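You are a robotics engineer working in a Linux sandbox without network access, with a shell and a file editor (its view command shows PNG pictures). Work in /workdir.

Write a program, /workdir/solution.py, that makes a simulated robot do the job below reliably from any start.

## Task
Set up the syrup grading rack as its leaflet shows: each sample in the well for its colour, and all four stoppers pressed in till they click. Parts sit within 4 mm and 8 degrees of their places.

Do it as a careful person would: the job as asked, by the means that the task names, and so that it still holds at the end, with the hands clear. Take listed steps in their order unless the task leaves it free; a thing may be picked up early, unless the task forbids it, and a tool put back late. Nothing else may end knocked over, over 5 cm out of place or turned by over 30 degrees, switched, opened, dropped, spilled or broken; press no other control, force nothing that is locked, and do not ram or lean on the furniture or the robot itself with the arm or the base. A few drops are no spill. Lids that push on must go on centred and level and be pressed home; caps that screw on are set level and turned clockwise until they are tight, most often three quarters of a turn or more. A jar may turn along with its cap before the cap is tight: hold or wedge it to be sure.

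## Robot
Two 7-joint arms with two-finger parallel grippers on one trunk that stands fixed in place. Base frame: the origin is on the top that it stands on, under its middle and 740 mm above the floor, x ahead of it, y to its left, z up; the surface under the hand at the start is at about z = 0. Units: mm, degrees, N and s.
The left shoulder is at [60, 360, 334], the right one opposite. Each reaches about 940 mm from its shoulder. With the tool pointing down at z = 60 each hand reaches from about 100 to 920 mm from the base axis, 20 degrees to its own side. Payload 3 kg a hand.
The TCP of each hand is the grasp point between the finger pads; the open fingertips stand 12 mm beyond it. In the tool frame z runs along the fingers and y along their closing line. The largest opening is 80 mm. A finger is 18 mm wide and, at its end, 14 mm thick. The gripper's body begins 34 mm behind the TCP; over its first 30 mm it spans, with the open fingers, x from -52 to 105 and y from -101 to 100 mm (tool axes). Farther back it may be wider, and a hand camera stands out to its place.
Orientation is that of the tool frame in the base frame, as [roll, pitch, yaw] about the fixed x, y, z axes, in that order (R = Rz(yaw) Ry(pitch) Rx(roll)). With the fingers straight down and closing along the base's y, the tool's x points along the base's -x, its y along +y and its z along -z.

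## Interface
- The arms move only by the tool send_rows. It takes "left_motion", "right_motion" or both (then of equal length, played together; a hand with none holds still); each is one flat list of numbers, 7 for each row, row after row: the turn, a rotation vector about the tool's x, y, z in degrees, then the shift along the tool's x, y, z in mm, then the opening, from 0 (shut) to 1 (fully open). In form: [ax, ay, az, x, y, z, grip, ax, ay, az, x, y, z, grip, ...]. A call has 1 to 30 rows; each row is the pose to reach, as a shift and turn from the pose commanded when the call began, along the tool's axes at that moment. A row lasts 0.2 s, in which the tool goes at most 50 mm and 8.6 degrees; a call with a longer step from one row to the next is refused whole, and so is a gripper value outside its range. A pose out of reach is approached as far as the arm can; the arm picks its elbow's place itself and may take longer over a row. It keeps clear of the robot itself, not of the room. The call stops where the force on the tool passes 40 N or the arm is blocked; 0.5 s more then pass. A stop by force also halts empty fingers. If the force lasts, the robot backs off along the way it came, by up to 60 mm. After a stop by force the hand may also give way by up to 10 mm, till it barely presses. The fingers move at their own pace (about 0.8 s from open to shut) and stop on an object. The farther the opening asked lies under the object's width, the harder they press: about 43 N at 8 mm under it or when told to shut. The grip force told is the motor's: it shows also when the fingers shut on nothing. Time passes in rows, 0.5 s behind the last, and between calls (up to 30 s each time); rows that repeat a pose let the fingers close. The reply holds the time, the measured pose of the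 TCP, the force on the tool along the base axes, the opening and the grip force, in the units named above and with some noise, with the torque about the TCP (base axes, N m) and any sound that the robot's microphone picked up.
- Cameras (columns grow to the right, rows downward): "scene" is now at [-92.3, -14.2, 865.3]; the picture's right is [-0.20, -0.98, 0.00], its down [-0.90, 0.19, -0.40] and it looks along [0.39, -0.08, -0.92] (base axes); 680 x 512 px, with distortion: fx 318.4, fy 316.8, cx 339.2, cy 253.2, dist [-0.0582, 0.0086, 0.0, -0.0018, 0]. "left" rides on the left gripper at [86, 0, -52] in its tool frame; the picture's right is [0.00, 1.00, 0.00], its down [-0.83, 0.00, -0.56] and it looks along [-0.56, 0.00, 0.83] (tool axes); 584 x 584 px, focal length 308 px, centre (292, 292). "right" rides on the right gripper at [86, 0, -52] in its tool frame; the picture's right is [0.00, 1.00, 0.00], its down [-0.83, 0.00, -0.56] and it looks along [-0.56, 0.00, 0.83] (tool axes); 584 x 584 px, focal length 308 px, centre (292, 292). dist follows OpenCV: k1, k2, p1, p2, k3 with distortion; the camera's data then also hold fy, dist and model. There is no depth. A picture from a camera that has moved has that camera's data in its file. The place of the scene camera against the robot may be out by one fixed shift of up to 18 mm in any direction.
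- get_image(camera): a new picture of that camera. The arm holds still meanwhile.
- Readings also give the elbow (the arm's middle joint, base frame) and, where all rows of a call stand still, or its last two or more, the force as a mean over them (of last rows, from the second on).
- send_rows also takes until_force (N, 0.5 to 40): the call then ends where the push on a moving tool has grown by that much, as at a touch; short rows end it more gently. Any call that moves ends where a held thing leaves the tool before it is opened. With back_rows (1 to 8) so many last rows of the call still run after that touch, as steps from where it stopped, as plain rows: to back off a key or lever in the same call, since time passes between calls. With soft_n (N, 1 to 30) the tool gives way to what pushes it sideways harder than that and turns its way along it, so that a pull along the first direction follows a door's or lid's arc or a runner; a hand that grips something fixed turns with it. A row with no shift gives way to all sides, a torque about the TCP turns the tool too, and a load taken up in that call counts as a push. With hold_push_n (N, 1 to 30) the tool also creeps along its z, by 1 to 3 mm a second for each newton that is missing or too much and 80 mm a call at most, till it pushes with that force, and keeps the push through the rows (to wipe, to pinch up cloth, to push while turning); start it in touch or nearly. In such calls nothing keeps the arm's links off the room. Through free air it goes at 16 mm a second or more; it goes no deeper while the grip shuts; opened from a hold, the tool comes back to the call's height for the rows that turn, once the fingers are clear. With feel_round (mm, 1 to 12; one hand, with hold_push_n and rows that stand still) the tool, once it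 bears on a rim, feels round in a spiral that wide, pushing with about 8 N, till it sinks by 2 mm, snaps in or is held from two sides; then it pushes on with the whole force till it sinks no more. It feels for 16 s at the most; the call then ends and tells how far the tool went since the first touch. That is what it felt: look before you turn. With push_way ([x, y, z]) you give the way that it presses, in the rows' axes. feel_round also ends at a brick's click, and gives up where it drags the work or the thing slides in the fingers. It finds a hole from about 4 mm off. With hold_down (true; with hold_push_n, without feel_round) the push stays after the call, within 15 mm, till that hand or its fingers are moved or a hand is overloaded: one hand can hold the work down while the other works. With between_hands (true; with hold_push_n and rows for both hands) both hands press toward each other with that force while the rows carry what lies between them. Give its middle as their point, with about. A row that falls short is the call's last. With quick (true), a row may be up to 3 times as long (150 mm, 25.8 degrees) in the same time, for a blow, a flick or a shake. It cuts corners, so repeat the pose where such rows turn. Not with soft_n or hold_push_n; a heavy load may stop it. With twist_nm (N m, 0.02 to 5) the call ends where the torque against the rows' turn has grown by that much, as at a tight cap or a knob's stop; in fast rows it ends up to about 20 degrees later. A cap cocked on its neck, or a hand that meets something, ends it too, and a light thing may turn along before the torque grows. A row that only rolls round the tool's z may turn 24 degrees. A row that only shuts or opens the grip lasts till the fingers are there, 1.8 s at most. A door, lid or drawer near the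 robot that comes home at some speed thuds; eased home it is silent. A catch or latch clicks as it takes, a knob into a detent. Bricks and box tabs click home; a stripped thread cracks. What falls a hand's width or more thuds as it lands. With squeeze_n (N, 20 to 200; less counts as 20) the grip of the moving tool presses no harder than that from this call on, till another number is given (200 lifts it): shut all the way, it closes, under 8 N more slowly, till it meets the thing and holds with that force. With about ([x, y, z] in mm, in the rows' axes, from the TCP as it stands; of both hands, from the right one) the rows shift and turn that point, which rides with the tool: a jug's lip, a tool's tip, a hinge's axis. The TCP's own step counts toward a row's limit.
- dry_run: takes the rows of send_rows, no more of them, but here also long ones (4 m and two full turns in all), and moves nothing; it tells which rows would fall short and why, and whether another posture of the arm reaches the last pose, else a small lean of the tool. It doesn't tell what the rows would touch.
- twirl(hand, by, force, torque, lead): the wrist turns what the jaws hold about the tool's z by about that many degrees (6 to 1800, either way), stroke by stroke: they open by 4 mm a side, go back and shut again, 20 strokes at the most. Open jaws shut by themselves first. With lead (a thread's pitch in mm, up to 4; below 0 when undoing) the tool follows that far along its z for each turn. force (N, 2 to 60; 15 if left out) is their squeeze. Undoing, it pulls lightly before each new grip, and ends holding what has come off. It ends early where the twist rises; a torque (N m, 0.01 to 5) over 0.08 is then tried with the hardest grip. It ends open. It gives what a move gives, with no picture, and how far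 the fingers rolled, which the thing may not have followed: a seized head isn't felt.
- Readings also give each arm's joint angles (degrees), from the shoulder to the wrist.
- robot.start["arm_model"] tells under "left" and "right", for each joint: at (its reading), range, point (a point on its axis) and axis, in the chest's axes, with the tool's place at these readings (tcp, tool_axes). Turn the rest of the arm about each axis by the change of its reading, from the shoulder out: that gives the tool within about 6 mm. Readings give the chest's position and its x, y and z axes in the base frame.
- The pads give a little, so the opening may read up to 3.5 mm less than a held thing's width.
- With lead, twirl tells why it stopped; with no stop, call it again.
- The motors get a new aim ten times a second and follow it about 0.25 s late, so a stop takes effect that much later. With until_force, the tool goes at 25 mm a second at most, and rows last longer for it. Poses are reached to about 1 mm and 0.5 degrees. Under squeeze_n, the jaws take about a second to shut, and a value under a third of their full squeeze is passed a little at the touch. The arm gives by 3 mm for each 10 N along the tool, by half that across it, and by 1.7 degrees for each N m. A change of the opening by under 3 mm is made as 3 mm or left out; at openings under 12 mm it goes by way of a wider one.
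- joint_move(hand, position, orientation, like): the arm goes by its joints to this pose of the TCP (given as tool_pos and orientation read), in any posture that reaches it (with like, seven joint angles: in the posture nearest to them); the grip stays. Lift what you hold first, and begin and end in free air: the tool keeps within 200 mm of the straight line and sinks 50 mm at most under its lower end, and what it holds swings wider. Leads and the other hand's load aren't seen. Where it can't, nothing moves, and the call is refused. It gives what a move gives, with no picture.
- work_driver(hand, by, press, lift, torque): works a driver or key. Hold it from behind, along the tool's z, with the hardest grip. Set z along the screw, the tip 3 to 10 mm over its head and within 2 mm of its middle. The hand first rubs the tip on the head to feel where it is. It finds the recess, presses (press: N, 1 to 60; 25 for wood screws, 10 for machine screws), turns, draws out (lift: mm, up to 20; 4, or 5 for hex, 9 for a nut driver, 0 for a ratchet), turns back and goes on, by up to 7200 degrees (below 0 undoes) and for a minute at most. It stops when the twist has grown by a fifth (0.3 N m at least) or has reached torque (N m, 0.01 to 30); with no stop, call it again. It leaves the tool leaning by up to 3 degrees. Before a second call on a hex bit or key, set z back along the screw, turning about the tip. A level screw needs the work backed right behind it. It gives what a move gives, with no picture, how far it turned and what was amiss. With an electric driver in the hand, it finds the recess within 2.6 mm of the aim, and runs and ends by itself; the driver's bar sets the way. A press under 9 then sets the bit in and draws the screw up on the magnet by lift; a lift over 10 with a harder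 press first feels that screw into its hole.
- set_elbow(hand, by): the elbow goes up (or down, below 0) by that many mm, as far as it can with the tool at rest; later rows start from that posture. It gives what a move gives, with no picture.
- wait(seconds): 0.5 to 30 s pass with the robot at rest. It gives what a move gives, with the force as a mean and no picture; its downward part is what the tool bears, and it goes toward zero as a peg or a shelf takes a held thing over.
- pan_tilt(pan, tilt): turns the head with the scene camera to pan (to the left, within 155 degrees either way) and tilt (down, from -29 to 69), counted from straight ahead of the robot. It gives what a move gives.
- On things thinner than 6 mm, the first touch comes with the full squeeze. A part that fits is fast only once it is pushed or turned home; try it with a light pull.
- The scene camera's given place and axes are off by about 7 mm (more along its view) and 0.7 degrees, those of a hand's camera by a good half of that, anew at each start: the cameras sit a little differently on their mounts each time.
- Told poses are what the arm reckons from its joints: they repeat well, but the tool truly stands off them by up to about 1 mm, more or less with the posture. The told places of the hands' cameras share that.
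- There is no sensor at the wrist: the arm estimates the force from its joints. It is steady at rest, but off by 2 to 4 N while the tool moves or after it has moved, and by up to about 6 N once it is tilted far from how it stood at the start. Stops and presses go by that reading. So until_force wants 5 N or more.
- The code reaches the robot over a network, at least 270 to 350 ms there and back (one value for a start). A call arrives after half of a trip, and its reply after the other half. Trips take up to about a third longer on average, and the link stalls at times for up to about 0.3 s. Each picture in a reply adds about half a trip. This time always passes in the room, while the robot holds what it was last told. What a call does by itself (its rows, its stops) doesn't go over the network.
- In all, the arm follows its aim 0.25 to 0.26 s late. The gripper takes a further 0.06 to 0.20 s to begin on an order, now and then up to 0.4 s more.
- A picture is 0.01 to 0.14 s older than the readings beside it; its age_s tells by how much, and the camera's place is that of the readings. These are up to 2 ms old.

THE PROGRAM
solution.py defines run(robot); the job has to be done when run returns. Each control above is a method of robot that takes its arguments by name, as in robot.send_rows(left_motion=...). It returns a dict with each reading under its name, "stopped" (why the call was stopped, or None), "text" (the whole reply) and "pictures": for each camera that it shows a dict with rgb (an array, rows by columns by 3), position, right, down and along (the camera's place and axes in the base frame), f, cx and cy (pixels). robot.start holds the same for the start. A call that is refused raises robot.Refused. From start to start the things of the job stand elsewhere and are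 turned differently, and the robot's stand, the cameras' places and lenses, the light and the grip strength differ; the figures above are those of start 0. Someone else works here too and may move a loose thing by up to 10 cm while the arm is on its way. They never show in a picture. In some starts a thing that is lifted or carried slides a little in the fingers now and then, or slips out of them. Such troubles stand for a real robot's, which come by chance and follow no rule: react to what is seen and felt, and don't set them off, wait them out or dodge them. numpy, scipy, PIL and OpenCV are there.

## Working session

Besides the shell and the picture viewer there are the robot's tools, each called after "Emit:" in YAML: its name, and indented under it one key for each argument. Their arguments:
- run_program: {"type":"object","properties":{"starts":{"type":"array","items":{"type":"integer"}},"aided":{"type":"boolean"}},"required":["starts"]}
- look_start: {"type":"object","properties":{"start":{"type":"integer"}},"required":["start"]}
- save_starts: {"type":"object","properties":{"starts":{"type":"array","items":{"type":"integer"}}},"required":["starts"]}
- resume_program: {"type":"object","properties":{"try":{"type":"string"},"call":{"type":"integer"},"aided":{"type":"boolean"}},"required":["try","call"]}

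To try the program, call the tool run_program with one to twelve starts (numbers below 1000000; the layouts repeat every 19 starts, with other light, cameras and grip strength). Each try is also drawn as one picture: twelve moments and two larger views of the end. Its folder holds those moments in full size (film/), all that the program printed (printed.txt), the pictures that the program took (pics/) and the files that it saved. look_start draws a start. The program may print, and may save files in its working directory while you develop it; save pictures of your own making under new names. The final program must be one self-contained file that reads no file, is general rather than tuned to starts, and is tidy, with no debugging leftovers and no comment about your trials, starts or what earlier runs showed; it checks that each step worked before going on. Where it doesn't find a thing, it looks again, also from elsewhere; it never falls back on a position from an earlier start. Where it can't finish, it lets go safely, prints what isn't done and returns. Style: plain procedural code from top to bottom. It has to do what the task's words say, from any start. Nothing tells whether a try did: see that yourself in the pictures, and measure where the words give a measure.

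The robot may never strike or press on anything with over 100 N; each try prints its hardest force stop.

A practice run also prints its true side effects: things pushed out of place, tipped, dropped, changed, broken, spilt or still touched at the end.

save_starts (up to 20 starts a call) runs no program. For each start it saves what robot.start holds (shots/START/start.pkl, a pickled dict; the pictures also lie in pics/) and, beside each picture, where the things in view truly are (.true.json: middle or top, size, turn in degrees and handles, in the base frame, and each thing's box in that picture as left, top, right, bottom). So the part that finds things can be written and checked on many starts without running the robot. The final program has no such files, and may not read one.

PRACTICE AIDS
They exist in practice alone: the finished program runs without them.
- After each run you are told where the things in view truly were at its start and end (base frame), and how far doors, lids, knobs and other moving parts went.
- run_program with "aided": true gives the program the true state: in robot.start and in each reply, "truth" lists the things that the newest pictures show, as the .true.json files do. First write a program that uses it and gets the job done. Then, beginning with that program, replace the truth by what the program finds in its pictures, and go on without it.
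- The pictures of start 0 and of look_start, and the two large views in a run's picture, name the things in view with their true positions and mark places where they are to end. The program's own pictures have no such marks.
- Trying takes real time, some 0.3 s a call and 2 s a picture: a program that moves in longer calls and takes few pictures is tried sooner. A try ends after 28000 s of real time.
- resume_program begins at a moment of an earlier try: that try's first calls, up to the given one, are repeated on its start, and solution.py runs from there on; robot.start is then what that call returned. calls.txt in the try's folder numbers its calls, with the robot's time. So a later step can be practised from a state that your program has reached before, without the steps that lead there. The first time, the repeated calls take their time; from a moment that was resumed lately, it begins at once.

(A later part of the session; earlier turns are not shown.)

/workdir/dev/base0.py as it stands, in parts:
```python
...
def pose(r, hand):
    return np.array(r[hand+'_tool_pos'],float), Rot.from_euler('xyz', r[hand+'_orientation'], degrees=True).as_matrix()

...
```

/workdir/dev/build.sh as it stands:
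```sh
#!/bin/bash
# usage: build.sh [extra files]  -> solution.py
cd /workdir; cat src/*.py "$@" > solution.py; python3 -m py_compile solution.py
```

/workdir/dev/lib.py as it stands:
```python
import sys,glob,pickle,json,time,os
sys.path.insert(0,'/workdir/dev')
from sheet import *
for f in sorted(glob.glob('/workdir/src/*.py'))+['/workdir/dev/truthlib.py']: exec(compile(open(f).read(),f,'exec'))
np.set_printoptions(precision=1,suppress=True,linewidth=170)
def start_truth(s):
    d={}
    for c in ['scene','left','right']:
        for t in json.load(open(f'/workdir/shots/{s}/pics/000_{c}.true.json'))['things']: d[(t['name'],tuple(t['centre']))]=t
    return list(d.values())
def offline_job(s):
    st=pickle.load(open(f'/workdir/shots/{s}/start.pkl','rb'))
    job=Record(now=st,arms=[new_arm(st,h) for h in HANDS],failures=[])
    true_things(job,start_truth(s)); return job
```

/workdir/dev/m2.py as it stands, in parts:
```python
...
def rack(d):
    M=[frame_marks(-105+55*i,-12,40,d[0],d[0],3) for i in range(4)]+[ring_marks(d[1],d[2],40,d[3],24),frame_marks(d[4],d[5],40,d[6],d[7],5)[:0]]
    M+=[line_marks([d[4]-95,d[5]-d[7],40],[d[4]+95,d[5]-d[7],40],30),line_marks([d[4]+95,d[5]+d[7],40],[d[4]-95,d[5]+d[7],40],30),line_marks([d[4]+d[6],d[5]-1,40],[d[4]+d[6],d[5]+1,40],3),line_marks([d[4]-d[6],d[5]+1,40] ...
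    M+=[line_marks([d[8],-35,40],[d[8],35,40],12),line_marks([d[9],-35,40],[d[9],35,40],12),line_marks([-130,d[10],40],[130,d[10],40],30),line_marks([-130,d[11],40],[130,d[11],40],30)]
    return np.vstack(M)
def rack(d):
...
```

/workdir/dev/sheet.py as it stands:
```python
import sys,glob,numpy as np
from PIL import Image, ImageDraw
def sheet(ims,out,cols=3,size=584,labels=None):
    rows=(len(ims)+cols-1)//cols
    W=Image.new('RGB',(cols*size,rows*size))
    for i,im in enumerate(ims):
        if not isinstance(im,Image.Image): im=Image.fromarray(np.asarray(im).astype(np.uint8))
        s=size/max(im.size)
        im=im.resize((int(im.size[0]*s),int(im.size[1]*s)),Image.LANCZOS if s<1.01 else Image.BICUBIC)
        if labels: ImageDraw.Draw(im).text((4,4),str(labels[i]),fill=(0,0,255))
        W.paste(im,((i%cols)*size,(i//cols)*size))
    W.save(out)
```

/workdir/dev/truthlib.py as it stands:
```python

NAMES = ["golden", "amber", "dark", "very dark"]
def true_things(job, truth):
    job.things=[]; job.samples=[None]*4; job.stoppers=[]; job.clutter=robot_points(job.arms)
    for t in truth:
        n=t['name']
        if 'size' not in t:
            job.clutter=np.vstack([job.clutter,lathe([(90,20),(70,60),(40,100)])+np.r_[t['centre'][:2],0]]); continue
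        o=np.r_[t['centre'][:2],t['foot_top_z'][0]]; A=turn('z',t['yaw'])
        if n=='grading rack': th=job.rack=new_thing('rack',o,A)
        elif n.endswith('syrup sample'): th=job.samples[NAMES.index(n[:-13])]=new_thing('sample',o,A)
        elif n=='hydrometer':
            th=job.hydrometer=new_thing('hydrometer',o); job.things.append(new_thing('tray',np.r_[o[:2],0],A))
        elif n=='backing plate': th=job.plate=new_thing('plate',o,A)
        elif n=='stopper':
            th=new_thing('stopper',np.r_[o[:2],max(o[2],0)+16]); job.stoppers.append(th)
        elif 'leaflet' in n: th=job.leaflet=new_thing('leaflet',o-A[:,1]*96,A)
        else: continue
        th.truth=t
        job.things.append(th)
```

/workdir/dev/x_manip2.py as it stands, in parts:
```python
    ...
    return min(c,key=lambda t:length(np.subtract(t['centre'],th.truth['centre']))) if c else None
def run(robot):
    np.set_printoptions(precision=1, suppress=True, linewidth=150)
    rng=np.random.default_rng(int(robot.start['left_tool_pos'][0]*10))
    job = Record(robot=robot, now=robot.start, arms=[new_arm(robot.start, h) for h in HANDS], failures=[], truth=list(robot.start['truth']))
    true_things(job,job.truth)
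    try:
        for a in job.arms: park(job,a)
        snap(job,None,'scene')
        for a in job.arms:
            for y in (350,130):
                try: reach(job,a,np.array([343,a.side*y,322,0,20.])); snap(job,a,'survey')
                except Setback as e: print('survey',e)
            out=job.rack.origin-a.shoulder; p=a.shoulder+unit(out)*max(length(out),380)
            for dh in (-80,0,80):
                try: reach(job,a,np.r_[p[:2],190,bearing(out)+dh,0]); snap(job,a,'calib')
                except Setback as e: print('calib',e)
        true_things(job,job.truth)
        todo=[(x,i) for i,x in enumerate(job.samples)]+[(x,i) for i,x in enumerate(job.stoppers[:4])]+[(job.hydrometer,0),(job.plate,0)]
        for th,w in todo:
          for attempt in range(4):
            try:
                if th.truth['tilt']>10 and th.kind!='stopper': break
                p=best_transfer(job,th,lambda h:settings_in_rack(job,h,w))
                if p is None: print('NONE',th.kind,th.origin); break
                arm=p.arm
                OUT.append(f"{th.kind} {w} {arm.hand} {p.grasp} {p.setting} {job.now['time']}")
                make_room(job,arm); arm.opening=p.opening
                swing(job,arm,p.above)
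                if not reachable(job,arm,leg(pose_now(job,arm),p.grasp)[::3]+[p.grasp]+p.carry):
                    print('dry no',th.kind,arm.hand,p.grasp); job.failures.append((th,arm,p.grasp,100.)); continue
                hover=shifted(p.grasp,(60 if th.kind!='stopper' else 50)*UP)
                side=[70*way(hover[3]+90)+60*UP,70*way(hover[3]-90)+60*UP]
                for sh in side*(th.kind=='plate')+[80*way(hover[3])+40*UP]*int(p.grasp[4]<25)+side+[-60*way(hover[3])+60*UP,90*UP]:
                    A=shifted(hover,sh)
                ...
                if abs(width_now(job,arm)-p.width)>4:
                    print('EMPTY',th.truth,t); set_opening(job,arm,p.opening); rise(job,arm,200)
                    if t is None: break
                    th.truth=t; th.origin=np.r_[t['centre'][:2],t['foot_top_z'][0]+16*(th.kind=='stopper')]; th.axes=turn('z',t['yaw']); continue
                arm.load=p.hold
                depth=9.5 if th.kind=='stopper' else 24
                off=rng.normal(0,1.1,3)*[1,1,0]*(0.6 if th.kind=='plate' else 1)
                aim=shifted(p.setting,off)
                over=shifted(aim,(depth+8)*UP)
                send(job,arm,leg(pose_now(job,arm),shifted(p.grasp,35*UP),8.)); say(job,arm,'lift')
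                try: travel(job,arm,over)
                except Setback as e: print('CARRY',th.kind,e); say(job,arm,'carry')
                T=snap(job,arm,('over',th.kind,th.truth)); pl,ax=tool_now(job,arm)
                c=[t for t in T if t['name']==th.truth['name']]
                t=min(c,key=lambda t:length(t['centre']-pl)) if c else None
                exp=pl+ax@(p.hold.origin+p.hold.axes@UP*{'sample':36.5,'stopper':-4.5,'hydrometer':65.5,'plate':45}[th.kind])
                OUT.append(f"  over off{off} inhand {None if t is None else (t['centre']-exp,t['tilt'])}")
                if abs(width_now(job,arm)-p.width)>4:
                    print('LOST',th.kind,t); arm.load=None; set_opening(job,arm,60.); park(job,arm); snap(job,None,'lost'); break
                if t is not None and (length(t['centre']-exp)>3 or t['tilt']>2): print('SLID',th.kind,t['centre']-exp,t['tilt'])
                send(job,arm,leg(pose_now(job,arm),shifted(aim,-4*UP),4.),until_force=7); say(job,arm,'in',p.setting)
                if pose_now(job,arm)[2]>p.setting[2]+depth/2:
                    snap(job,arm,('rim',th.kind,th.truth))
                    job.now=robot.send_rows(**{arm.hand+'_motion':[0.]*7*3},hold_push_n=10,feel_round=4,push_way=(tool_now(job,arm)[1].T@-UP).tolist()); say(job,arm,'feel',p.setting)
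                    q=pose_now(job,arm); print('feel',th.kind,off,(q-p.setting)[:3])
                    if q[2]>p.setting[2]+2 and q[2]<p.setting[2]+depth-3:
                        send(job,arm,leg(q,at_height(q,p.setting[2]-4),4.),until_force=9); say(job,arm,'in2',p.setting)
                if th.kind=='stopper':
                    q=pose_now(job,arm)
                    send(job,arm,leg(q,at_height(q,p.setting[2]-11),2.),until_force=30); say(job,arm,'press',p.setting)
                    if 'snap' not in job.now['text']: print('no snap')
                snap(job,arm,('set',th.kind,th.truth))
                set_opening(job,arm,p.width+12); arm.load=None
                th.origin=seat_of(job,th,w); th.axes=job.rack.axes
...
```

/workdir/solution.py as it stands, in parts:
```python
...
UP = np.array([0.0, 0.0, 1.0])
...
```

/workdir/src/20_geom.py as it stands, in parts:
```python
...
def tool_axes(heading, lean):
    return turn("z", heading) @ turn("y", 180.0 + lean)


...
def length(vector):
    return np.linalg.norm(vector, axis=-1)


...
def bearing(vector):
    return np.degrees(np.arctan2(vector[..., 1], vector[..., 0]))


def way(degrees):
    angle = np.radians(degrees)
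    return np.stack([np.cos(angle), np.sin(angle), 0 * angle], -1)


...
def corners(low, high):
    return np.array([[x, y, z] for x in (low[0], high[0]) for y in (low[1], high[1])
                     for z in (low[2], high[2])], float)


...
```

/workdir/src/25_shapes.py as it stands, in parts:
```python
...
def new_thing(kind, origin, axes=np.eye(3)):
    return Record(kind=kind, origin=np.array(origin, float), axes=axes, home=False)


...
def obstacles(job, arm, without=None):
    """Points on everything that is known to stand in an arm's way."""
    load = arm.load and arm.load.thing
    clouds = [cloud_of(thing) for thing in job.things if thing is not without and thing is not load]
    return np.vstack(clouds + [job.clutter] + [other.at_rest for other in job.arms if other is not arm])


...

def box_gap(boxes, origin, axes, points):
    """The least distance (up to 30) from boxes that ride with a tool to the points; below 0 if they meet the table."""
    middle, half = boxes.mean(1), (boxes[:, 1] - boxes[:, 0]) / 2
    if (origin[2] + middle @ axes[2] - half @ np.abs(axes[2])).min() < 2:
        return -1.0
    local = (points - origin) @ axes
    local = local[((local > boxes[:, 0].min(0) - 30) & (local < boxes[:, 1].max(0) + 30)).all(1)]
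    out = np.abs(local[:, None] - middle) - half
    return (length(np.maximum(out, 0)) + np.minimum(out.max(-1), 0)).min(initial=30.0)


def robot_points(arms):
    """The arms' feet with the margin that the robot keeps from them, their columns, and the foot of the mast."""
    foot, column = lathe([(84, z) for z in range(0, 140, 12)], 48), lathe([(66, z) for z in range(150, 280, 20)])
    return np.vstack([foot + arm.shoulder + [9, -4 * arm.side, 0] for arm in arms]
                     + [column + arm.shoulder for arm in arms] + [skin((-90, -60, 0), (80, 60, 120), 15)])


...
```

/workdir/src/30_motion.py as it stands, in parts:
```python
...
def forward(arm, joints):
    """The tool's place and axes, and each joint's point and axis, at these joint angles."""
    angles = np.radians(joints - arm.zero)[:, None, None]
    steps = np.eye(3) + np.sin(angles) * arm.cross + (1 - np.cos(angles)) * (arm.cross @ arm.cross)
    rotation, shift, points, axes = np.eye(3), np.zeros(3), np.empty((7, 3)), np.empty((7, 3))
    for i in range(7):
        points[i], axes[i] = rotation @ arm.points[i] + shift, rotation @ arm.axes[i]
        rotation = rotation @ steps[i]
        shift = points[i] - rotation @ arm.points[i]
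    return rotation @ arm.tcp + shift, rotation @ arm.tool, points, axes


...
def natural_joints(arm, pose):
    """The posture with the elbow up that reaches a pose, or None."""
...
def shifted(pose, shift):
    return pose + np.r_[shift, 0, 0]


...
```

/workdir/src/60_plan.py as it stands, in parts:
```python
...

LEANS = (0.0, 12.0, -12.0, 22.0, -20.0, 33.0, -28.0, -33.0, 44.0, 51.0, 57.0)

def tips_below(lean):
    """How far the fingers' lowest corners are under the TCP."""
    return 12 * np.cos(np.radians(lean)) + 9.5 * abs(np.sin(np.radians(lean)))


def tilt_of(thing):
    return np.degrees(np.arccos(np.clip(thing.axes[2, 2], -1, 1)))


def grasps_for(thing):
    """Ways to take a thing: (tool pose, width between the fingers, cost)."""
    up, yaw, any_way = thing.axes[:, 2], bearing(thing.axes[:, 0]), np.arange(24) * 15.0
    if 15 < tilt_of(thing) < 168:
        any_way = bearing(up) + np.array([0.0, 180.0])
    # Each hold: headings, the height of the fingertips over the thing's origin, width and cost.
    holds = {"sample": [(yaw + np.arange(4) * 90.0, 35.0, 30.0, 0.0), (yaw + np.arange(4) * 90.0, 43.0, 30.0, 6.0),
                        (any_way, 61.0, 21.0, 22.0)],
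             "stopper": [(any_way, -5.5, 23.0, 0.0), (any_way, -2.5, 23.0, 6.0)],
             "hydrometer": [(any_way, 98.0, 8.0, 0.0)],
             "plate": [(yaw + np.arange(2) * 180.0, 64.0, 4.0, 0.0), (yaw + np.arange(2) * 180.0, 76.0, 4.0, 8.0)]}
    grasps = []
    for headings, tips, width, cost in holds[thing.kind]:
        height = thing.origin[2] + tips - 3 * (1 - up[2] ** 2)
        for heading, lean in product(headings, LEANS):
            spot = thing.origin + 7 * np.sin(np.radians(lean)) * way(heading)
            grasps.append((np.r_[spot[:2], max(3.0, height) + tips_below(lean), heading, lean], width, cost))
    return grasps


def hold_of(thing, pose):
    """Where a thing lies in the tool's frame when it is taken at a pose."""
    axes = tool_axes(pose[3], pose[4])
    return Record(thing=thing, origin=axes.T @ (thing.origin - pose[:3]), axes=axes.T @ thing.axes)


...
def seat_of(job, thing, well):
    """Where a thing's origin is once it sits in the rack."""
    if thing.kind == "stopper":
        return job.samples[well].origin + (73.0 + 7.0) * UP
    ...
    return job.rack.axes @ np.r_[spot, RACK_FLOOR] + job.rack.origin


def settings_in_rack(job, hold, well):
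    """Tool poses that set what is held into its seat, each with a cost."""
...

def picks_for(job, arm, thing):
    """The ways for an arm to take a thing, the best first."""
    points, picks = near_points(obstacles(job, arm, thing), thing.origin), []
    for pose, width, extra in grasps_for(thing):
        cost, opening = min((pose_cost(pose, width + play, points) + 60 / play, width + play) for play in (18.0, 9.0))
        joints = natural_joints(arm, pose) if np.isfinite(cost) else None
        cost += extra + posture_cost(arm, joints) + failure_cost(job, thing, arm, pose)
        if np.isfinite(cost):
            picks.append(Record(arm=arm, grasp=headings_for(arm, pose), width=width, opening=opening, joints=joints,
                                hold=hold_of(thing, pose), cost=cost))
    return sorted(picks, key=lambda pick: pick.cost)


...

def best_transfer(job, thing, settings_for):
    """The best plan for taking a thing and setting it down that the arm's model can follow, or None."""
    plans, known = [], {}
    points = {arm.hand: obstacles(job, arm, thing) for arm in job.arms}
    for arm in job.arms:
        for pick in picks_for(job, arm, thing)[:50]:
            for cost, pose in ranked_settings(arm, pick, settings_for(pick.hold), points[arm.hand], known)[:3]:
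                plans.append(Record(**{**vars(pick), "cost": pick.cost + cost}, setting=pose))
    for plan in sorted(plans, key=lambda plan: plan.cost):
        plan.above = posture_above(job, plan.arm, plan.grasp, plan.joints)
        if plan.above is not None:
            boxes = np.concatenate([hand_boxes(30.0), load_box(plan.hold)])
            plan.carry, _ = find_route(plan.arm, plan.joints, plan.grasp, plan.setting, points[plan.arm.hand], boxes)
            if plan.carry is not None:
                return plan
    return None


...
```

```bash
cd /workdir; python3 - <<'E'
s=open('src/60_plan.py').read()
old=s[s.index("def grasps_for"):s.index("def hold_of")]
new='''def grasps_for(thing, fine):
    """Ways to take a thing: (tool pose, width between the fingers, cost). A fine search suits tight corners."""
    up, yaw, any_way = thing.axes[:, 2], bearing(thing.axes[:, 0]), np.arange(0.0, 360.0, 5.0 if fine else 15.0)
    if 15 < tilt_of(thing) < 168:
        any_way = bearing(up) + np.array([0.0, 180.0])
    # Each hold: headings, the height of the fingertips over the thing's origin, width and cost.
    holds = {"sample": [(yaw + np.arange(4) * 90.0, 35.0, 30.0, 0.0), (yaw + np.arange(4) * 90.0, 43.0, 30.0, 6.0),
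                        (any_way, 61.0, 21.0, 22.0)],
             "stopper": [(any_way, -5.5, 23.0, 0.0), (any_way, -2.5, 23.0, 6.0)],
             "hydrometer": [(any_way, 98.0, 8.0, 0.0)],
             "plate": [(yaw + np.arange(2) * 180.0, 64.0, 4.0, 0.0), (yaw + np.arange(2) * 180.0, 76.0, 4.0, 8.0)]}
    grasps = []
    for headings, tips, width, cost in holds[thing.kind]:
        height = thing.origin[2] + tips - 3 * (1 - up[2] ** 2)
        for heading, lean in product(headings, np.arange(-36.0, 60.0, 3.0) if fine else LEANS):
            spot = thing.origin + (9 if fine else 7) * np.sin(np.radians(lean)) * way(heading)
            grasps.append((np.r_[spot[:2], max(3.0, height) + tips_below(lean), heading, lean], width, cost))
    return grasps


'''
s=s.replace(old,new)
s=s.replace("def picks_for(job, arm, thing):","def picks_for(job, arm, thing, fine):").replace("in grasps_for(thing):","in grasps_for(thing, fine):").replace("def best_transfer(job, thing, settings_for):","def best_transfer(job, thing, settings_for, fine=False):").replace("picks_for(job, arm, thing)[:50]","picks_for(job, arm, thing, fine)[:50]")
s=s.replace("LEANS = (0.0, 12.0, -12.0, 22.0, -20.0, 33.0, -28.0, -33.0, 44.0, 51.0, 57.0)","LEANS = (0.0, 12.0, -12.0, 22.0, -20.0, 33.0, -28.0, 44.0)")
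open('src/60_plan.py','w').write(s)
s=open('src/25_shapes.py').read()
s=s.replace('''    local = local[((local > boxes[:, 0].min(0) - 30) & (local < boxes[:, 1].max(0) + 30)).all(1)]
''','''    local = local[((local > boxes[:, 0].min(0) - 30) & (local < boxes[:, 1].max(0) + 30)).all(1)]
''')
open('src/25_shapes.py','w').write(s)
s=open('dev/x_manip2.py').read()
s=s.replace("p=best_transfer(job,th,lambda h:settings_in_rack(job,h,w))","""p=best_transfer(job,th,lambda h:settings_in_rack(job,h,w))
                if p is None or p.cost>70:
                    p2=best_transfer(job,th,lambda h:settings_in_rack(job,h,w),True)
                    if p is None or (p2 is not None and p2.cost<p.cost): p=p2""").replace("range(4):\n            try","range(7):\n            try")
s=s.replace("p.setting[2]+depth/2:","p.setting[2]+depth-3:").replace("over=shifted(aim,(depth+8)*UP)","over=shifted(aim,(depth+18)*UP)")
s=s.replace("def run(robot):","def run(robot):\n  try: run2(robot)\n  except Exception as e:\n    import traceback; print(traceback.format_exc()[-400:])\ndef run2(robot):")
open('dev/x_manip2.py','w').write(s)
E
cd dev; cat > t.py <<'E'
from lib import *
def test(s,spots):
    job=offline_job(s); job.things=[t for t in job.things if t.kind!='stopper' or min(length(t.origin[:2]-np.array(spots)[:,:2]))>5]
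    new=[new_thing('stopper',p) for p in spots]; job.things+=new
    for i,x in enumerate(job.samples): x.origin=seat_of(job,x,i); x.axes=job.rack.axes
    for th in new:
        t0=time.time(); p=best_transfer(job,th,lambda h:settings_in_rack(job,h,1),True)
        print(s,th.origin,None if p is None else (p.arm.hand,p.grasp,p.setting,round(p.cost),p.joints),round(time.time()-t0))
test(0,[[174,-360,16]]); test(16,[[155,-410,16]]); test(12,[[247,-443,22],[181,-407,16]])
E
OMP_NUM_THREADS=1 python3 t.py; cd ..; dev/build.sh dev/truthlib.py dev/x_manip2.py
```

```text
0 [ 174. -360.   16.] ('left', array([ 178.5, -360. ,   28.6, -180. ,  -30. ]), array([ 344.2,  -26.8,  108.6, -175. ,  -30. ]), 63, array([  67. ,   63.2,   11.6,   66.5,   20.8,   61.7, -118.6])) 12
16 [ 155. -410.   16.] ('right', array([ 161. , -414.2,   25.2,  -35. ,   54. ]), array([ 356.1, -105.1,  105.2,  -53. ,   54. ]), 77, array([-31.2,  18.5,  -0.2, 166.1,   3.9,  49.4,  -0.5])) 11
12 [ 247. -443.   22.] ('left', array([ 245.2, -441.5,   33.5, -220. ,   15. ]), array([ 369.7, -186.7,  107.5, -202. ,   15. ]), 42, array([  81. ,   72. ,   -5.1,   50.5,   -6.6,   46.1, -135.9])) 20
12 [ 181. -407.   16.] ('left', array([ 184.2, -406.4,   25.1, -170. ,  -21. ]), array([ 375. , -187.2,  105.1, -172. ,  -21. ]), 38, array([  71.7,   70.1,    9.2,   53.3,   14.3,   59.5, -102.6])) 13
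```

```bash
cd /workdir; python3 - <<'E'
s=open('src/25_shapes.py').read()
s=s.replace('''def box_gap(boxes, origin, axes, points):
    """The least distance (up to 30) from boxes that ride with a tool to the points; below 0 if they meet the table."""
    middle, half = boxes.mean(1), (boxes[:, 1] - boxes[:, 0]) / 2
    if (origin[2] + middle @ axes[2] - half @ np.abs(axes[2])).min() < 2:
''','''GUARD = np.array([[(-57.0, -20.0, -97.0), (0.0, 20.0, -34.0)]])  # what the robot adds to the hand to guard itself


def box_gap(boxes, origin, axes, points, table=2.0):
    """The least distance (up to 30) from boxes that ride with a tool to the points; below 0 if they meet the table."""
    middle, half = boxes.mean(1), (boxes[:, 1] - boxes[:, 0]) / 2
    if (origin[2] + middle @ axes[2] - half @ np.abs(axes[2])).min() < table:
''')
open('src/25_shapes.py','w').write(s)
s=open('src/60_plan.py').read()
s=s.replace('''        joints = natural_joints(arm, pose) if np.isfinite(cost) else None
''','''        guarded = box_gap(GUARD, pose[:3], tool_axes(*pose[3:]), job.body, -np.inf) > 1
        joints = natural_joints(arm, pose) if guarded and np.isfinite(cost) else None
''')
open('src/60_plan.py','w').write(s)
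s=open('src/25_shapes.py').read()
s=s.replace("clouds + [job.clutter] +","clouds + [job.clutter, job.body] +")
open('src/25_shapes.py','w').write(s)
s=open('dev/truthlib.py').read()
s=s.replace("job.clutter=robot_points(job.arms)","job.body=robot_points(job.arms); job.clutter=np.zeros((0,3))")
open('dev/truthlib.py','w').write(s)
E
cd dev; OMP_NUM_THREADS=1 python3 t.py; cd ..; dev/build.sh dev/truthlib.py dev/x_manip2.py
```

```text
0 [ 174. -360.   16.] ('left', array([ 180.6, -357.6,   28.4,   20. ,   51. ]), array([346.7, -26.6, 108.4,   5. ,  51. ]), 84, array([54.8, 63.5, 22.7, 75.8, 39.1, 53.9, 59.3])) 13
16 [ 155. -410.   16.] ('right', array([ 161. , -414.2,   25.2,  -35. ,   54. ]), array([ 356.1, -105.1,  105.2,  -53. ,   54. ]), 77, array([-31.2,  18.5,  -0.2, 166.1,   3.9,  49.4,  -0.5])) 12
12 [ 247. -443.   22.] ('left', array([ 245.2, -441.5,   33.5, -220. ,   15. ]), array([ 369.7, -186.7,  107.5, -202. ,   15. ]), 42, array([  81. ,   72. ,   -5.1,   50.5,   -6.6,   46.1, -135.9])) 21
12 [ 181. -407.   16.] ('left', array([ 184.2, -406.4,   25.1, -170. ,  -21. ]), array([ 375. , -187.2,  105.1, -172. ,  -21. ]), 38, array([  71.7,   70.1,    9.2,   53.3,   14.3,   59.5, -102.6])) 14
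```

Emit:
run_program:
  starts: [19,31,35,20,26,24]
  aided: true

```text
start 19: the program ran to its end; ended at 534 s after 232 calls; force stops 0; side effects: none; picture: runs/014_start19/film.png
truly, at the start (base frame, mm): grading rack middle [356.0, -76.0, 20.0], turned -85.0 degrees; golden syrup sample middle [389.0, 161.0, 43.0], turned -129.0 degrees; amber syrup sample middle [117.0, 190.0, 37.0], turned -129.0 degrees; dark syrup sample middle [342.0, 262.0, 43.0], turned -13.0 degrees; very dark syrup sample middle [283.0, 163.0, 43.0], turned -95.0 degrees; hydrometer middle [349.0, -365.0, 72.0], turned -93.0 degrees; backing plate middle [414.0, -369.0, 51.0], turned -93.0 degrees; stopper middle [231.0, -210.0, 12.0], turned -139.0 degrees; stopper middle [199.0, -292.0, 12.0], turned 153.0 degrees; stopper middle [174.0, -360.0, 12.0], turned 87.0 degrees; stopper middle [296.0, -416.0, 18.0], turned 41.0 degrees; syrup grading leaflet middle [590.0, -174.0, 133.0], turned -89.0 degrees; stopper tray middle [346.0, -365.0, 15.0], turned -93.0 degrees; sample tray middle [331.0, 187.0, 6.0], turned -86.0 degrees
truly, at the end (base frame, mm): grading rack middle [356.0, -76.0, 20.0], turned -85.0 degrees; golden syrup sample middle [335.0, 28.0, 53.0], turned -85.0 degrees; amber syrup sample middle [340.0, -28.0, 53.0], turned -175.0 degrees; dark syrup sample middle [344.0, -83.0, 53.0], turned 5.0 degrees; very dark syrup sample middle [349.0, -138.0, 53.0], turned -85.0 degrees; hydrometer middle [354.0, -188.0, 82.0], turned -89.0 degrees; backing plate middle [381.0, -51.0, 73.0], turned -85.0 degrees; stopper middle [230.0, -210.0, 12.0], turned -134.0 degrees; stopper middle [340.0, -28.0, 91.0], turned 158.0 degrees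; stopper middle [174.0, -360.0, 12.0], turned 87.0 degrees; stopper middle [349.0, -138.0, 91.0], turned 46.0 degrees
LOST stopper {'name': 'stopper', 'centre': [230.0, -210.0, 12.0], 'size': [23.0, 23.0, 23.0], 'yaw': -134.0, 'tilt': 0, 'foot_top_z': [0.0, 23.0]}
dry no stopper left [ 180.6 -357.6   28.4   20.    51. ]
dry no stopper right [ 180.6 -356.9   28.2   25.    54. ]
dry no stopper right [ 180.3 -363.6   28.2  -30.    54. ]
dry no stopper left [ 179.6 -355.3   28.2   40.    54. ]
dry no stopper right [ 179.8 -355.1   28.    40.    57. ]
dry no stopper right [ 180.8 -362.5   28.2  -20.    54. ]
dry no stopper left [ 180.6 -356.9   28.2   25.    54. ]

start 31: the program ran to its end; ended at 539 s after 248 calls; force stops 0; side effects: none; picture: runs/014_start31/film.png
truly, at the start (base frame, mm): grading rack middle [321.0, -180.0, 20.0], turned 158.0 degrees; golden syrup sample middle [354.0, 29.0, 43.0], turned -108.0 degrees; amber syrup sample middle [158.0, 186.0, 37.0], turned 125.0 degrees; dark syrup sample middle [348.0, 140.0, 43.0], turned -109.0 degrees; very dark syrup sample middle [300.0, 33.0, 43.0], turned -176.0 degrees; hydrometer middle [333.0, -450.0, 72.0], turned -90.0 degrees; backing plate middle [396.0, -450.0, 51.0], turned -90.0 degrees; stopper middle [331.0, -369.0, 18.0], turned 49.0 degrees; stopper middle [247.0, -443.0, 18.0], turned 34.0 degrees; stopper middle [297.0, -495.0, 18.0], turned 157.0 degrees; syrup grading leaflet middle [580.0, -170.0, 133.0], turned -90.0 degrees; stopper tray middle [330.0, -450.0, 15.0], turned -90.0 degrees; sample tray middle [330.0, 95.0, 6.0], turned -90.0 degrees
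truly, at the end (base frame, mm): grading rack middle [321.0, -180.0, 20.0], turned 158.0 degrees; golden syrup sample middle [424.0, -208.0, 53.0], turned -112.0 degrees; amber syrup sample middle [372.0, -188.0, 53.0], turned 158.0 degrees; dark syrup sample middle [322.0, -167.0, 53.0], turned -22.0 degrees; very dark syrup sample middle [270.0, -145.0, 53.0], turned 158.0 degrees; hydrometer middle [222.0, -126.0, 82.0], turned -83.0 degrees; backing plate middle [331.0, -213.0, 61.0], turned -22.0 degrees; stopper middle [372.0, -188.0, 91.0], turned 43.0 degrees; stopper middle [322.0, -167.0, 91.0], turned 105.0 degrees; stopper middle [424.0, -208.0, 91.0], turned 9.0 degrees; stopper middle [270.0, -145.0, 91.0], turned -73.0 degrees
dry no stopper left [ 245.2 -441.5   33.5 -220.    15. ]
feel stopper [-0.9 -2.9  0. ] [ 0.3  0.4 -1.3]
no snap

start 35: the program ran to its end; ended at 508 s after 233 calls; force stops 0; side effects: none; picture: runs/014_start35/film.png
truly, at the start (base frame, mm): grading rack middle [319.0, -139.0, 20.0], turned -143.0 degrees; golden syrup sample middle [352.0, 23.0, 43.0], turned 142.0 degrees; amber syrup sample middle [147.0, 142.0, 37.0], turned 105.0 degrees; dark syrup sample middle [406.0, 97.0, 43.0], turned -170.0 degrees; very dark syrup sample middle [260.0, 74.0, 43.0], turned 128.0 degrees; hydrometer middle [339.0, -441.0, 72.0], turned -88.0 degrees; backing plate middle [404.0, -439.0, 51.0], turned -88.0 degrees; stopper middle [471.0, -341.0, 15.0], turned 119.0 degrees; syrup grading leaflet middle [575.0, -200.0, 133.0], turned -89.0 degrees; stopper tray middle [336.0, -441.0, 15.0], turned -88.0 degrees; sample tray middle [330.0, 95.0, 6.0], turned -90.0 degrees
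truly, at the end (base frame, mm): grading rack middle [319.0, -138.0, 20.0], turned -142.0 degrees; golden syrup sample middle [395.0, -65.0, 53.0], turned 128.0 degrees; amber syrup sample middle [352.0, -99.0, 53.0], turned 127.0 degrees; dark syrup sample middle [307.0, -133.0, 53.0], turned -143.0 degrees; very dark syrup sample middle [264.0, -166.0, 53.0], turned 128.0 degrees; hydrometer middle [223.0, -198.0, 82.0], turned -124.0 degrees; backing plate middle [352.0, -147.0, 61.0], turned -143.0 degrees; stopper middle [471.0, -341.0, 15.0], turned 119.0 degrees; stopper middle [264.0, -166.0, 92.0], turned 175.0 degrees; stopper middle [352.0, -99.0, 91.0], turned 140.0 degrees; stopper middle [395.0, -65.0, 91.0], turned -24.0 degrees
feel sample [-1.9  0.3  0. ] [-0.  2.  1.]
A the right arm didn't get to [ 70. 121. 147. 195.   0.] (None)
feel sample [-1.9 -0.3 -0. ] [-0.4  0.5  0.2]
dry no stopper right [ 161.  -414.2   25.2  -35.    54. ]
dry no stopper right [ 159.3 -416.2   28.   -55.    57. ]
NONE stopper [ 471. -341.   16.]
no snap
A the left arm has no way to [ 406. -421.  239.  -75.  -20.]
feel plate [ 0.3  0.6 -0. ] [-0.7 -0.4  0.1]

start 20: the program ran to its end; ended at 479 s after 250 calls; force stops 0; side effects: none; picture: runs/014_start20/film.png
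truly, at the start (base frame, mm): grading rack middle [317.0, 126.0, 20.0], turned 136.0 degrees; golden syrup sample middle [361.0, 356.0, 43.0], turned -88.0 degrees; amber syrup sample middle [306.0, 477.0, 43.0], turned 2.0 degrees; dark syrup sample middle [313.0, 424.0, 43.0], turned 73.0 degrees; very dark syrup sample middle [288.0, 354.0, 43.0], turned -92.0 degrees; hydrometer middle [338.0, -135.0, 72.0], turned -87.0 degrees; backing plate middle [403.0, -132.0, 51.0], turned -87.0 degrees; stopper middle [339.0, -32.0, 18.0], turned 118.0 degrees; stopper middle [291.0, -156.0, 18.0], turned -154.0 degrees; stopper middle [132.0, -199.0, 12.0], turned -11.0 degrees; stopper middle [170.0, -130.0, 12.0], turned 126.0 degrees; syrup grading leaflet middle [583.0, 123.0, 133.0], turned -91.0 degrees; green t-shirt middle [410.0, 612.0, 32.0], its own corners (two of the hem, then the upper outer ends) [[405.0, 691.0, 1.0], [413.0, 619.0, 1.0], [311.0, 563.0, 1.0], [486.0, 666.0, 1.0]], the middle of its top edge [387.0, 528.0, 5.0], 21% lying open; sample tray middle [332.0, 400.0, 6.0], turned -89.0 degrees; stopper tray middle [335.0, -136.0, 15.0], turned -87.0 degrees
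truly, at the end (base frame, mm): grading rack middle [317.0, 126.0, 20.0], turned 136.0 degrees; golden syrup sample middle [401.0, 63.0, 53.0], turned -43.0 degrees; amber syrup sample middle [362.0, 99.0, 53.0], turned 46.0 degrees; dark syrup sample middle [323.0, 139.0, 53.0], turned -43.0 degrees; very dark syrup sample middle [283.0, 176.0, 53.0], turned -134.0 degrees; hydrometer middle [245.0, 212.0, 82.0], turned -85.0 degrees; backing plate middle [315.0, 91.0, 61.0], turned -44.0 degrees; stopper middle [401.0, 63.0, 91.0], turned 119.0 degrees; stopper middle [362.0, 99.0, 91.0], turned -155.0 degrees; stopper middle [323.0, 139.0, 91.0], turned -9.0 degrees; stopper middle [283.0, 176.0, 91.0], turned 126.0 degrees
feel sample [-0.4 -1.6  0. ] [ 1.   1.7 -0.7]
feel sample [ 0.8  2.2 -0. ] [-0.5  1.3  0.5]
feel stopper [-2.5 -2.3 -0. ] [-1.2 -1.4  1. ]

start 26: the program ran to its end; ended at 241 s after 125 calls; force stops 1, the hardest at 40 N; side effects: gk cork3 is still touched; picture: runs/014_start26/film.png
truly, at the start (base frame, mm): grading rack middle [309.0, -125.0, 20.0], turned -15.0 degrees; golden syrup sample middle [289.0, 42.0, 43.0], turned 128.0 degrees; amber syrup sample middle [186.0, 111.0, 37.0], turned 3.0 degrees; dark syrup sample middle [396.0, 152.0, 43.0], turned 93.0 degrees; very dark syrup sample middle [372.0, 95.0, 43.0], turned -112.0 degrees; hydrometer middle [335.0, -469.0, 72.0], turned -89.0 degrees; backing plate middle [398.0, -468.0, 51.0], turned -89.0 degrees; stopper middle [333.0, -412.0, 18.0], turned -75.0 degrees; stopper middle [299.0, -467.0, 18.0], turned 29.0 degrees; stopper middle [244.0, -513.0, 18.0], turned -24.0 degrees; syrup grading leaflet middle [592.0, -212.0, 133.0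], turned -88.0 degrees; sample tray middle [355.0, 86.0, 6.0], turned -89.0 degrees; stopper tray middle [332.0, -469.0, 15.0], turned -89.0 degrees; green t-shirt middle [409.0, 312.0, 32.0], its own corners (two of the hem, then the upper outer ends) [[405.0, 391.0, 1.0], [413.0, 319.0, 1.0], [311.0, 263.0, 1.0], [486.0, 367.0, 1.0]], the middle of its top edge [387.0, 228.0, 5.0], 21% lying open
truly, at the end (base frame, mm): grading rack middle [309.0, -125.0, 20.0], turned -15.0 degrees; golden syrup sample middle [204.0, -108.0, 53.0], turned 165.0 degrees; amber syrup sample middle [257.0, -123.0, 53.0], turned -15.0 degrees; dark syrup sample middle [312.0, -137.0, 53.0], turned 165.0 degrees; very dark syrup sample middle [363.0, -152.0, 53.0], turned -105.0 degrees; hydrometer middle [335.0, -469.0, 72.0], turned -89.0 degrees; backing plate middle [398.0, -468.0, 51.0], turned -89.0 degrees; stopper middle [333.0, -412.0, 18.0], turned -75.0 degrees; stopper middle [299.0, -467.0, 18.0], turned 29.0 degrees; stopper middle [162.0, -479.0, 46.0], turned 125.0 degrees; stopper tray middle [332.0, -469.0, 15.0], turned -89.0 degrees
feel sample [ 1.1 -0.7  0. ] [-0.6  1.9 -0.2]
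    job.now = job.robot.send_rows(**rows_for(job, arm, poses), **options)
              ~~~~~~~~~~~~~~~~~~~^^^^^^^^^^^^^^^^^^^^^^^^^^^^^^^^^^^^^^^^
           ~~~~~~~~~~~~^^
Refused: row 9 steps farther than a row can; nothing moved

start 24: the program ran to its end; ended at 443 s after 228 calls; force stops 0; side effects: none; picture: runs/014_start24/film.png
truly, at the start (base frame, mm): grading rack middle [314.0, -5.0, 20.0], turned 179.0 degrees; golden syrup sample middle [401.0, 254.0, 43.0], turned 131.0 degrees; amber syrup sample middle [260.0, 354.0, 43.0], turned 68.0 degrees; dark syrup sample middle [389.0, 316.0, 43.0], turned -153.0 degrees; very dark syrup sample middle [303.0, 266.0, 43.0], turned -121.0 degrees; hydrometer middle [331.0, -253.0, 72.0], turned -87.0 degrees; backing plate middle [394.0, -249.0, 51.0], turned -87.0 degrees; stopper middle [317.0, -168.0, 18.0], turned -20.0 degrees; stopper middle [202.0, -237.0, 10.0], turned 151.0 degrees; stopper middle [172.0, -286.0, 12.0], turned 112.0 degrees; stopper middle [241.0, -271.0, 18.0], turned -38.0 degrees; syrup grading leaflet middle [583.0, -4.0, 133.0], turned -91.0 degrees; sample tray middle [330.0, 295.0, 6.0], turned -90.0 degrees; stopper tray middle [328.0, -253.0, 15.0], turned -87.0 degrees; green t-shirt middle [409.0, 512.0, 32.0], its own corners (two of the hem, then the upper outer ends) [[405.0, 591.0, 1.0], [413.0, 519.0, 1.0], [311.0, 463.0, 1.0], [486.0, 567.0, 1.0]], the middle of its top edge [387.0, 428.0, 5.0], 21% lying open
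truly, at the end (base frame, mm): grading rack middle [314.0, -5.0, 20.0], turned 179.0 degrees; golden syrup sample middle [420.0, 5.0, 53.0], turned 89.0 degrees; amber syrup sample middle [364.0, 7.0, 53.0], turned 89.0 degrees; dark syrup sample middle [309.0, 7.0, 53.0], turned 180.0 degrees; very dark syrup sample middle [255.0, 8.0, 53.0], turned -91.0 degrees; hydrometer middle [202.0, 9.0, 82.0], turned -87.0 degrees; backing plate middle [335.0, -32.0, 61.0], turned -1.0 degrees; stopper middle [420.0, 5.0, 91.0], turned -20.0 degrees; stopper middle [202.0, -237.0, 10.0], turned 151.0 degrees; stopper middle [309.0, 7.0, 91.0], turned 81.0 degrees; stopper middle [254.0, 8.0, 92.0], turned -36.0 degrees
feel sample [1.7 1.5 0. ] [-0.9 -0.1  0.6]
toppled [202.0, -237.0, 10.0] 59
dry no stopper left [ 174.1 -284.8   25.  -150.   -20. ]
feel stopper [1.7 1.2 0. ] [ 1.7  0.5 -0.1]
no snap
feel plate [ 0.4  0.  -0. ] [-0.7 -0.   0.8]
```

```bash
cd /workdir; c(){ cut -c1-230 | sed 's/stopped in row/@/; s/the \(left\|right\) tool went since the first touch/went/'; }; echo == 19; grep -A5 "^stopper 0" runs/014_start19/out.txt | c | head -5; grep -A8 "^plate" runs/014_start19/out.txt | c; echo == 26; tail -8 runs/014_start26/out.txt | c; tail -4 runs/014_start26/calls.txt | cut -c1-200; for s in 31 35 24; do echo == $s; grep -B4 "press" runs/014_start$s/out.txt | c | awk '/over/{o=$0} /  in d/{i=$0} /feel/{f=$0} /press/{ if ($0 !~ /snap/) {print o; print i; print f; print}; f=""}'; done; grep -h "inhand" runs/014*/out.txt | sed 's/.*inhand (array(//; s/ //g' | tr '\n' ' '
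```

```text
== 19
stopper 0 left [ 231.  -210.    22.5 -210.     0. ] [ 334.9   27.6  102.5 -205.    -0. ] 198.8
  shut d[ 0.1 -0.2 -0.1  0.1  0.3] F[0.0, -0.3, 1.8] w21.8 
  lift dNone F[1.0, 0.8, 0.3] w0.0 @ 7 (left hand): the held thing left the tool; the commanded pose is now the measured one
  over off[-0.2 -0.9  0. ] inhand (array([-104.5, -236.2, -106.9]), 0)
stopper 1 left [ 200.3 -291.3   24.2 -150.   -12. ] [ 340.9  -26.4  104.2 -145.   -12. ] 237.7
plate 0 right [ 414. -369.   82.   87.    0.] [380.9 -51.2  92.   95.   -0. ] 477.0
  shut d[ 0.2  0.4 -0.1  0.3 -0.1] F[-0.4, -0.4, 0.2] w4.0 
  lift dNone F[0.8, -0.9, -1.5] w4.0 
  over off[ 1.2  1.  -0. ] inhand (array([-0.9, -0.8,  0.7]), 0)
  in d[ 1.   0.3 20.   0.3 -0.3] F[0.4, -0.2, -3.4] w4.0 @ 9 (right hand): F
== 26
sample 3 left [372.  95.  53. -22.   0.] [ 363.8 -152.1   63.   -15.    -0. ] 175.7
  shut d[ 0.  -0.3  0.5  0.1 -0.1] F[1.7, 0.9, 0.2] w29.6 stops so far: 1, the hardest at 40 N
  lift dNone F[-0.8, 0.2, -1.0] w30.1 stops so far: 1, the hardest at 40 N
  over off[ 0.4 -0.9 -0. ] inhand (array([-0.1,  0.4, -1.2]), 0)
  in d[ 0.9 -0.7  0.5 -0.   0.2] F[-0.5, 1.3, 1.4] w30.1 stops so far: 1, the hardest at 40 N @ 15 (left hand): F
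stopper 0 right [ 165.4 -484.2   25.7  -60.    44. ] [ 209.2 -108.2  105.7   15.    44. ] 214.8
  shut d[-0.1 -0.2  0.8 -0.1 -0.2] F[0.3, 0.9, -0.4] w21.3 stops so far: 1, the hardest at 40 N
  lift dNone F[0.8, 1.0, -1.2] w21.3 stops so far: 1, the hardest at 40 N
121 235.8 s send_rows
122 237.8 s send_rows
123 238.1 s get_image
124 240.6 s send_rows
== 31
  over off[-0.9 -2.9  0. ] inhand (array([-0.1,  0.3,  0.3]), 0)
  in d[ 0.  -3.   8.8 -0.2  0. ] F[2.7, -0.2, 2.3] w21.6 @ 9 (right hand): F
  feel d[ 0.3  0.4 -1.3  0.4  0.3] F[3.7, -1.7, 2.9] w21.6 went: [0.3, 3.2, -10.0] heard: snap @ 3 (right hand): it sank and bears again, or is held from two sides; the commanded p
  press d[ 1.3  0.3 -5.4  0.4  0.5] F[1.6, -3.3, 23.3] w21.8 
== 35
  over off[0.6 0.3 0. ] inhand (array([ 0.1, -0.3,  0.4]), 1)
  in d[ 1.2 -1.   0.2  0.1 -0. ] F[0.3, 0.0, 3.9] w21.4 @ 11 (left hand): F

  press d[ 1.7 -1.1 -2.2  0.  -0.5] F[-0.2, 5.6, 20.3] w21.4 
== 24
  over off[1.7 1.2 0. ] inhand (array([-0.7, -0.2,  0.5]), 0)
  in d[ 2.8  0.5  8.1 -0.3  0.2] F[-2.1, 0.8, 2.3] w21.8 @ 9 (left hand): F
  feel d[ 1.7  0.5 -0.1 -0.3  0.2] F[-1.3, 0.3, 2.8] w21.8 went: [-1.1, 0.6, -8.0] @ 3 (left hand): it sank and bears again, or is held from two sides; the commanded pose is now the
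  press d[ 2.3 -0.3 -3.7 -0.3  0.1] F[-4.0, 3.5, 19.0] w21.8 
[1.,0.8,-0.8]),0) [-1.5,0.6,-0.8]),0) [-0.6,-0.6,-1.2]),0) [-1.,0.8,0.8]),0) [-104.5,-236.2,-106.9]),0) [0.2,-0.2,0.2]),1) [-0.5,0.3,0.8]),0) [-0.1,0.5,0.]),0) [-0.9,-0.8,0.7]),0) [-1.1,-1.,0.8]),0) [1.1,-0.7,-0.7]),0) [0.3,-0.1,-0.3]),0) [0.1,-0.2,-0.5]),0) [0.2,-0.2,0.1]),0) [0.3,1.,-0.4]),1) [-0.2,-1.,0.2]),0) [0.8,-1.2,0.8]),0) [1.4,-1.4,0.1]),0) [0.,-0.3,0.7]),1) [0.3,-0.8,-0.3]),0) [0.2,0.8,-0.1]),1) [-0.5,0.3,-0.5]),0) [0.3,0.6,-0.3]),0) [-0.8,0.3,-0.2]),0) [0.1,0.1,0.]),0) [-0.7,-0.2,0.5]),0) [0.,-0.1,-0.3]),0) [0.2,-0.3,-0.1]),0) [0.3,-0.3,-0.2]),0) [-0.5,-0.2,-0.4]),0) [-0.7,-0.3,0.4]),0) [-0.1,0.4,-1.2]),0) [-0.4,0.1,-0.3]),0) [0.5,-0.8,0.8]),0) [-0.5,0.1,0.5]),0) [-0.4,0.5,0.4]),0) [0.1,0.6,0.7]),0) [0.3,-0.5,-0.2]),1) [-0.1,0.3,0.3]),0) [-0.2,-0.5,-0.3]),0) [0.2,-0.1,0.9]),0) [-0.3,-0.1,0.6]),0) [-1.5,0.7,0.2]),0) [-0.7,-0.,-1.]),0) [-0.8,-1.3,-0.2]),0) [-0.5,-0.3,-0.3]),0) [-0.6,0.,-0.3]),0) [-0.6,0.1,-0.2]),2) [0.1,-0.3,0.4]),1) [0.3,-0.1,1.2]),0) [0.,0.1,0.4]),0) 
```

```bash
cd /workdir; c(){ cut -c1-260 | sed 's/stopped in row/@/; s/the \(left\|right\) tool went since the first touch/went/'; }; grep -v "shut\|lift" runs/014_start26/out.txt | head -12 | c; grep -h -A6 "^plate" runs/014_start{35,24}/out.txt | grep -v "shut\|lift" | c; grep -h "  feel" runs/014*/out.txt | c | cut -c1-130; cd dev;  cat > t.py <<'E'
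from lib import *
ims=[]
for s,sel in ((19,[('over','plate'),('set','plate'),('after','plate'),('A','plate'),('over','hydrometer'),('B','hydrometer')]),(35,[('B','stopper'),('set','stopper'),('A','stopper')])):
    st,L=pickle.load(open(f'../runs/014_start{s}/log.pkl','rb'))
    for k in sel: ims.append([e for e in L if tuple(e['tag'][:2])==k][0]['pic']['rgb'])
sheet(ims,'../pics/a.png',3,480)
E
python3 t.py
```

```text
sample 0 left [ 289.   42.   53. -142.    0.] [ 204.5 -109.4   63.  -105.    -0. ] 58.8
  over off[ 1.1 -0.7  0. ] inhand (array([ 0.3, -0.3, -0.2]), 0)
  in d[ 0.9 -0.7 21.2  0.1  0.3] F[-1.3, -0.9, 0.4] w30.1 @ 8 (left hand): F
  feel d[-0.6  1.9 -0.2 -0.4 -0.4] F[-0.6, -0.4, 1.6] w30.1 went: [-1.1, 2.5, 0.1] @ 3 (left hand): it sank and bears again, or is held from two sides; the commanded pose is now the measured one
sample 1 right [187.5 111.1  48.7 183.  -12. ] [ 259.  -124.    64.7  165.   -12. ] 102.5
  over off[-0.9  0.9 -0. ] inhand (array([-0.5, -0.2, -0.4]), 0)
  in d[-0.4  1.   0.1 -0.  -0.3] F[0.5, -0.8, -0.5] w30.1 @ 15 (right hand): F
sample 2 right [396. 152.  53.  93.   0.] [ 310.7 -137.9   63.   165.    -0. ] 140.7
  over off[1.5 0.3 0. ] inhand (array([-0.7, -0.3,  0.4]), 0)
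  in d[1.7 1.1 0.  0.2 0. ] F[0.3, 0.0, -2.0] w30.1 stops so far: 1, the hardest at 40 N @ 15 (right hand): the force on the tool passed its limit at 40 N (the readings are from after the stop); the commanded pose is now the measured one
sample 3 left [372.  95.  53. -22.   0.] [ 363.8 -152.1   63.   -15.    -0. ] 175.7
  over off[ 0.4 -0.9 -0. ] inhand (array([-0.1,  0.4, -1.2]), 0)
plate 0 right [ 404. -439.   82.   92.    0.] [ 353.2 -147.    92.    37.    -0. ] 447.8
  over off[ 0.3  0.6 -0. ] inhand (array([0. , 0.1, 0.4]), 0)
  in d[ 0.3  0.7 22.6 -0.2 -0.2] F[1.2, -0.8, 1.4] w4.0 @ 9 (right hand): F
  feel d[-0.7 -0.4  0.1  0.4  0.3] F[1.7, -0.1, 3.5] w4.0 went: [-0.5, -0.8, -21.4] @ 3 (right hand): it sank and bears again, or is held from two sides; the commanded pose is now the measured one
--
plate 0 left [ 394. -249.   82.  -87.    0.] [336.  -32.4  92.   -1.   -0. ] 390.7
  over off[ 0.4  0.  -0. ] inhand (array([ 0.2, -0.3, -0.1]), 0)
  in d[ 1.  -0.2 23.3 -0.1 -0.5] F[-0.9, 0.2, 1.4] w4.1 @ 9 (left hand): F
  feel d[-0.7 -0.   0.8  0.3  0.4] F[0.7, 0.1, 1.2] w4.1 went: [-1.0, 0.4, -21.9] @ 3 (left hand): it sank and bears again, or is held from two sides; the commanded pose is now the measured one
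  feel d[ 1.   1.7 -0.7  0.9 -0.1] F[-3.0, -1.8, 0.9] w30.0 went: [1.9, 2.7, -23.9] @ 3 (right hand): it sank and bears again, or 
  feel d[-0.5  1.3  0.5  0.6 -0.1] F[-1.6, -2.7, 1.0] w30.0 went: [-0.3, -0.9, -22.5] @ 3 (right hand): it sank and bears again, o
  feel d[-1.2 -1.4  1.  -0.2  0.3] F[-1.4, -3.8, 1.1] w21.1 went: [1.0, 1.7, -8.8] @ 3 (left hand): it sank and bears again, or is
  feel d[-0.9 -0.1  0.6  1.2 -1.4] F[-0.8, 10.6, 2.2] w30.0 went: [-1.3, -1.6, 0.1]
  feel d[ 1.7  0.5 -0.1 -0.3  0.2] F[-1.3, 0.3, 2.8] w21.8 went: [-1.1, 0.6, -8.0] @ 3 (left hand): it sank and bears again, or is
  feel d[-0.7 -0.   0.8  0.3  0.4] F[0.7, 0.1, 1.2] w4.1 went: [-1.0, 0.4, -21.9] @ 3 (left hand): it sank and bears again, or is 
  feel d[-0.6  1.9 -0.2 -0.4 -0.4] F[-0.6, -0.4, 1.6] w30.1 went: [-1.1, 2.5, 0.1] @ 3 (left hand): it sank and bears again, or is
  feel d[ 0.3  0.4 -1.3  0.4  0.3] F[3.7, -1.7, 2.9] w21.6 went: [0.3, 3.2, -10.0] heard: snap @ 3 (right hand): it sank and bears
  feel d[-0.   2.   1.   0.2 -0.2] F[1.8, -5.0, 5.9] w29.4 went: [0.4, 2.1, 0.1]
  feel d[-0.4  0.5  0.2  0.4  0.2] F[0.7, 1.3, 2.6] w30.0 went: [1.6, 1.6, -24.0] @ 3 (left hand): it sank and bears again, or is 
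  feel d[-0.7 -0.4  0.1  0.4  0.3] F[1.7, -0.1, 3.5] w4.0 went: [-0.5, -0.8, -21.4] @ 3 (right hand): it sank and bears again, or 
```

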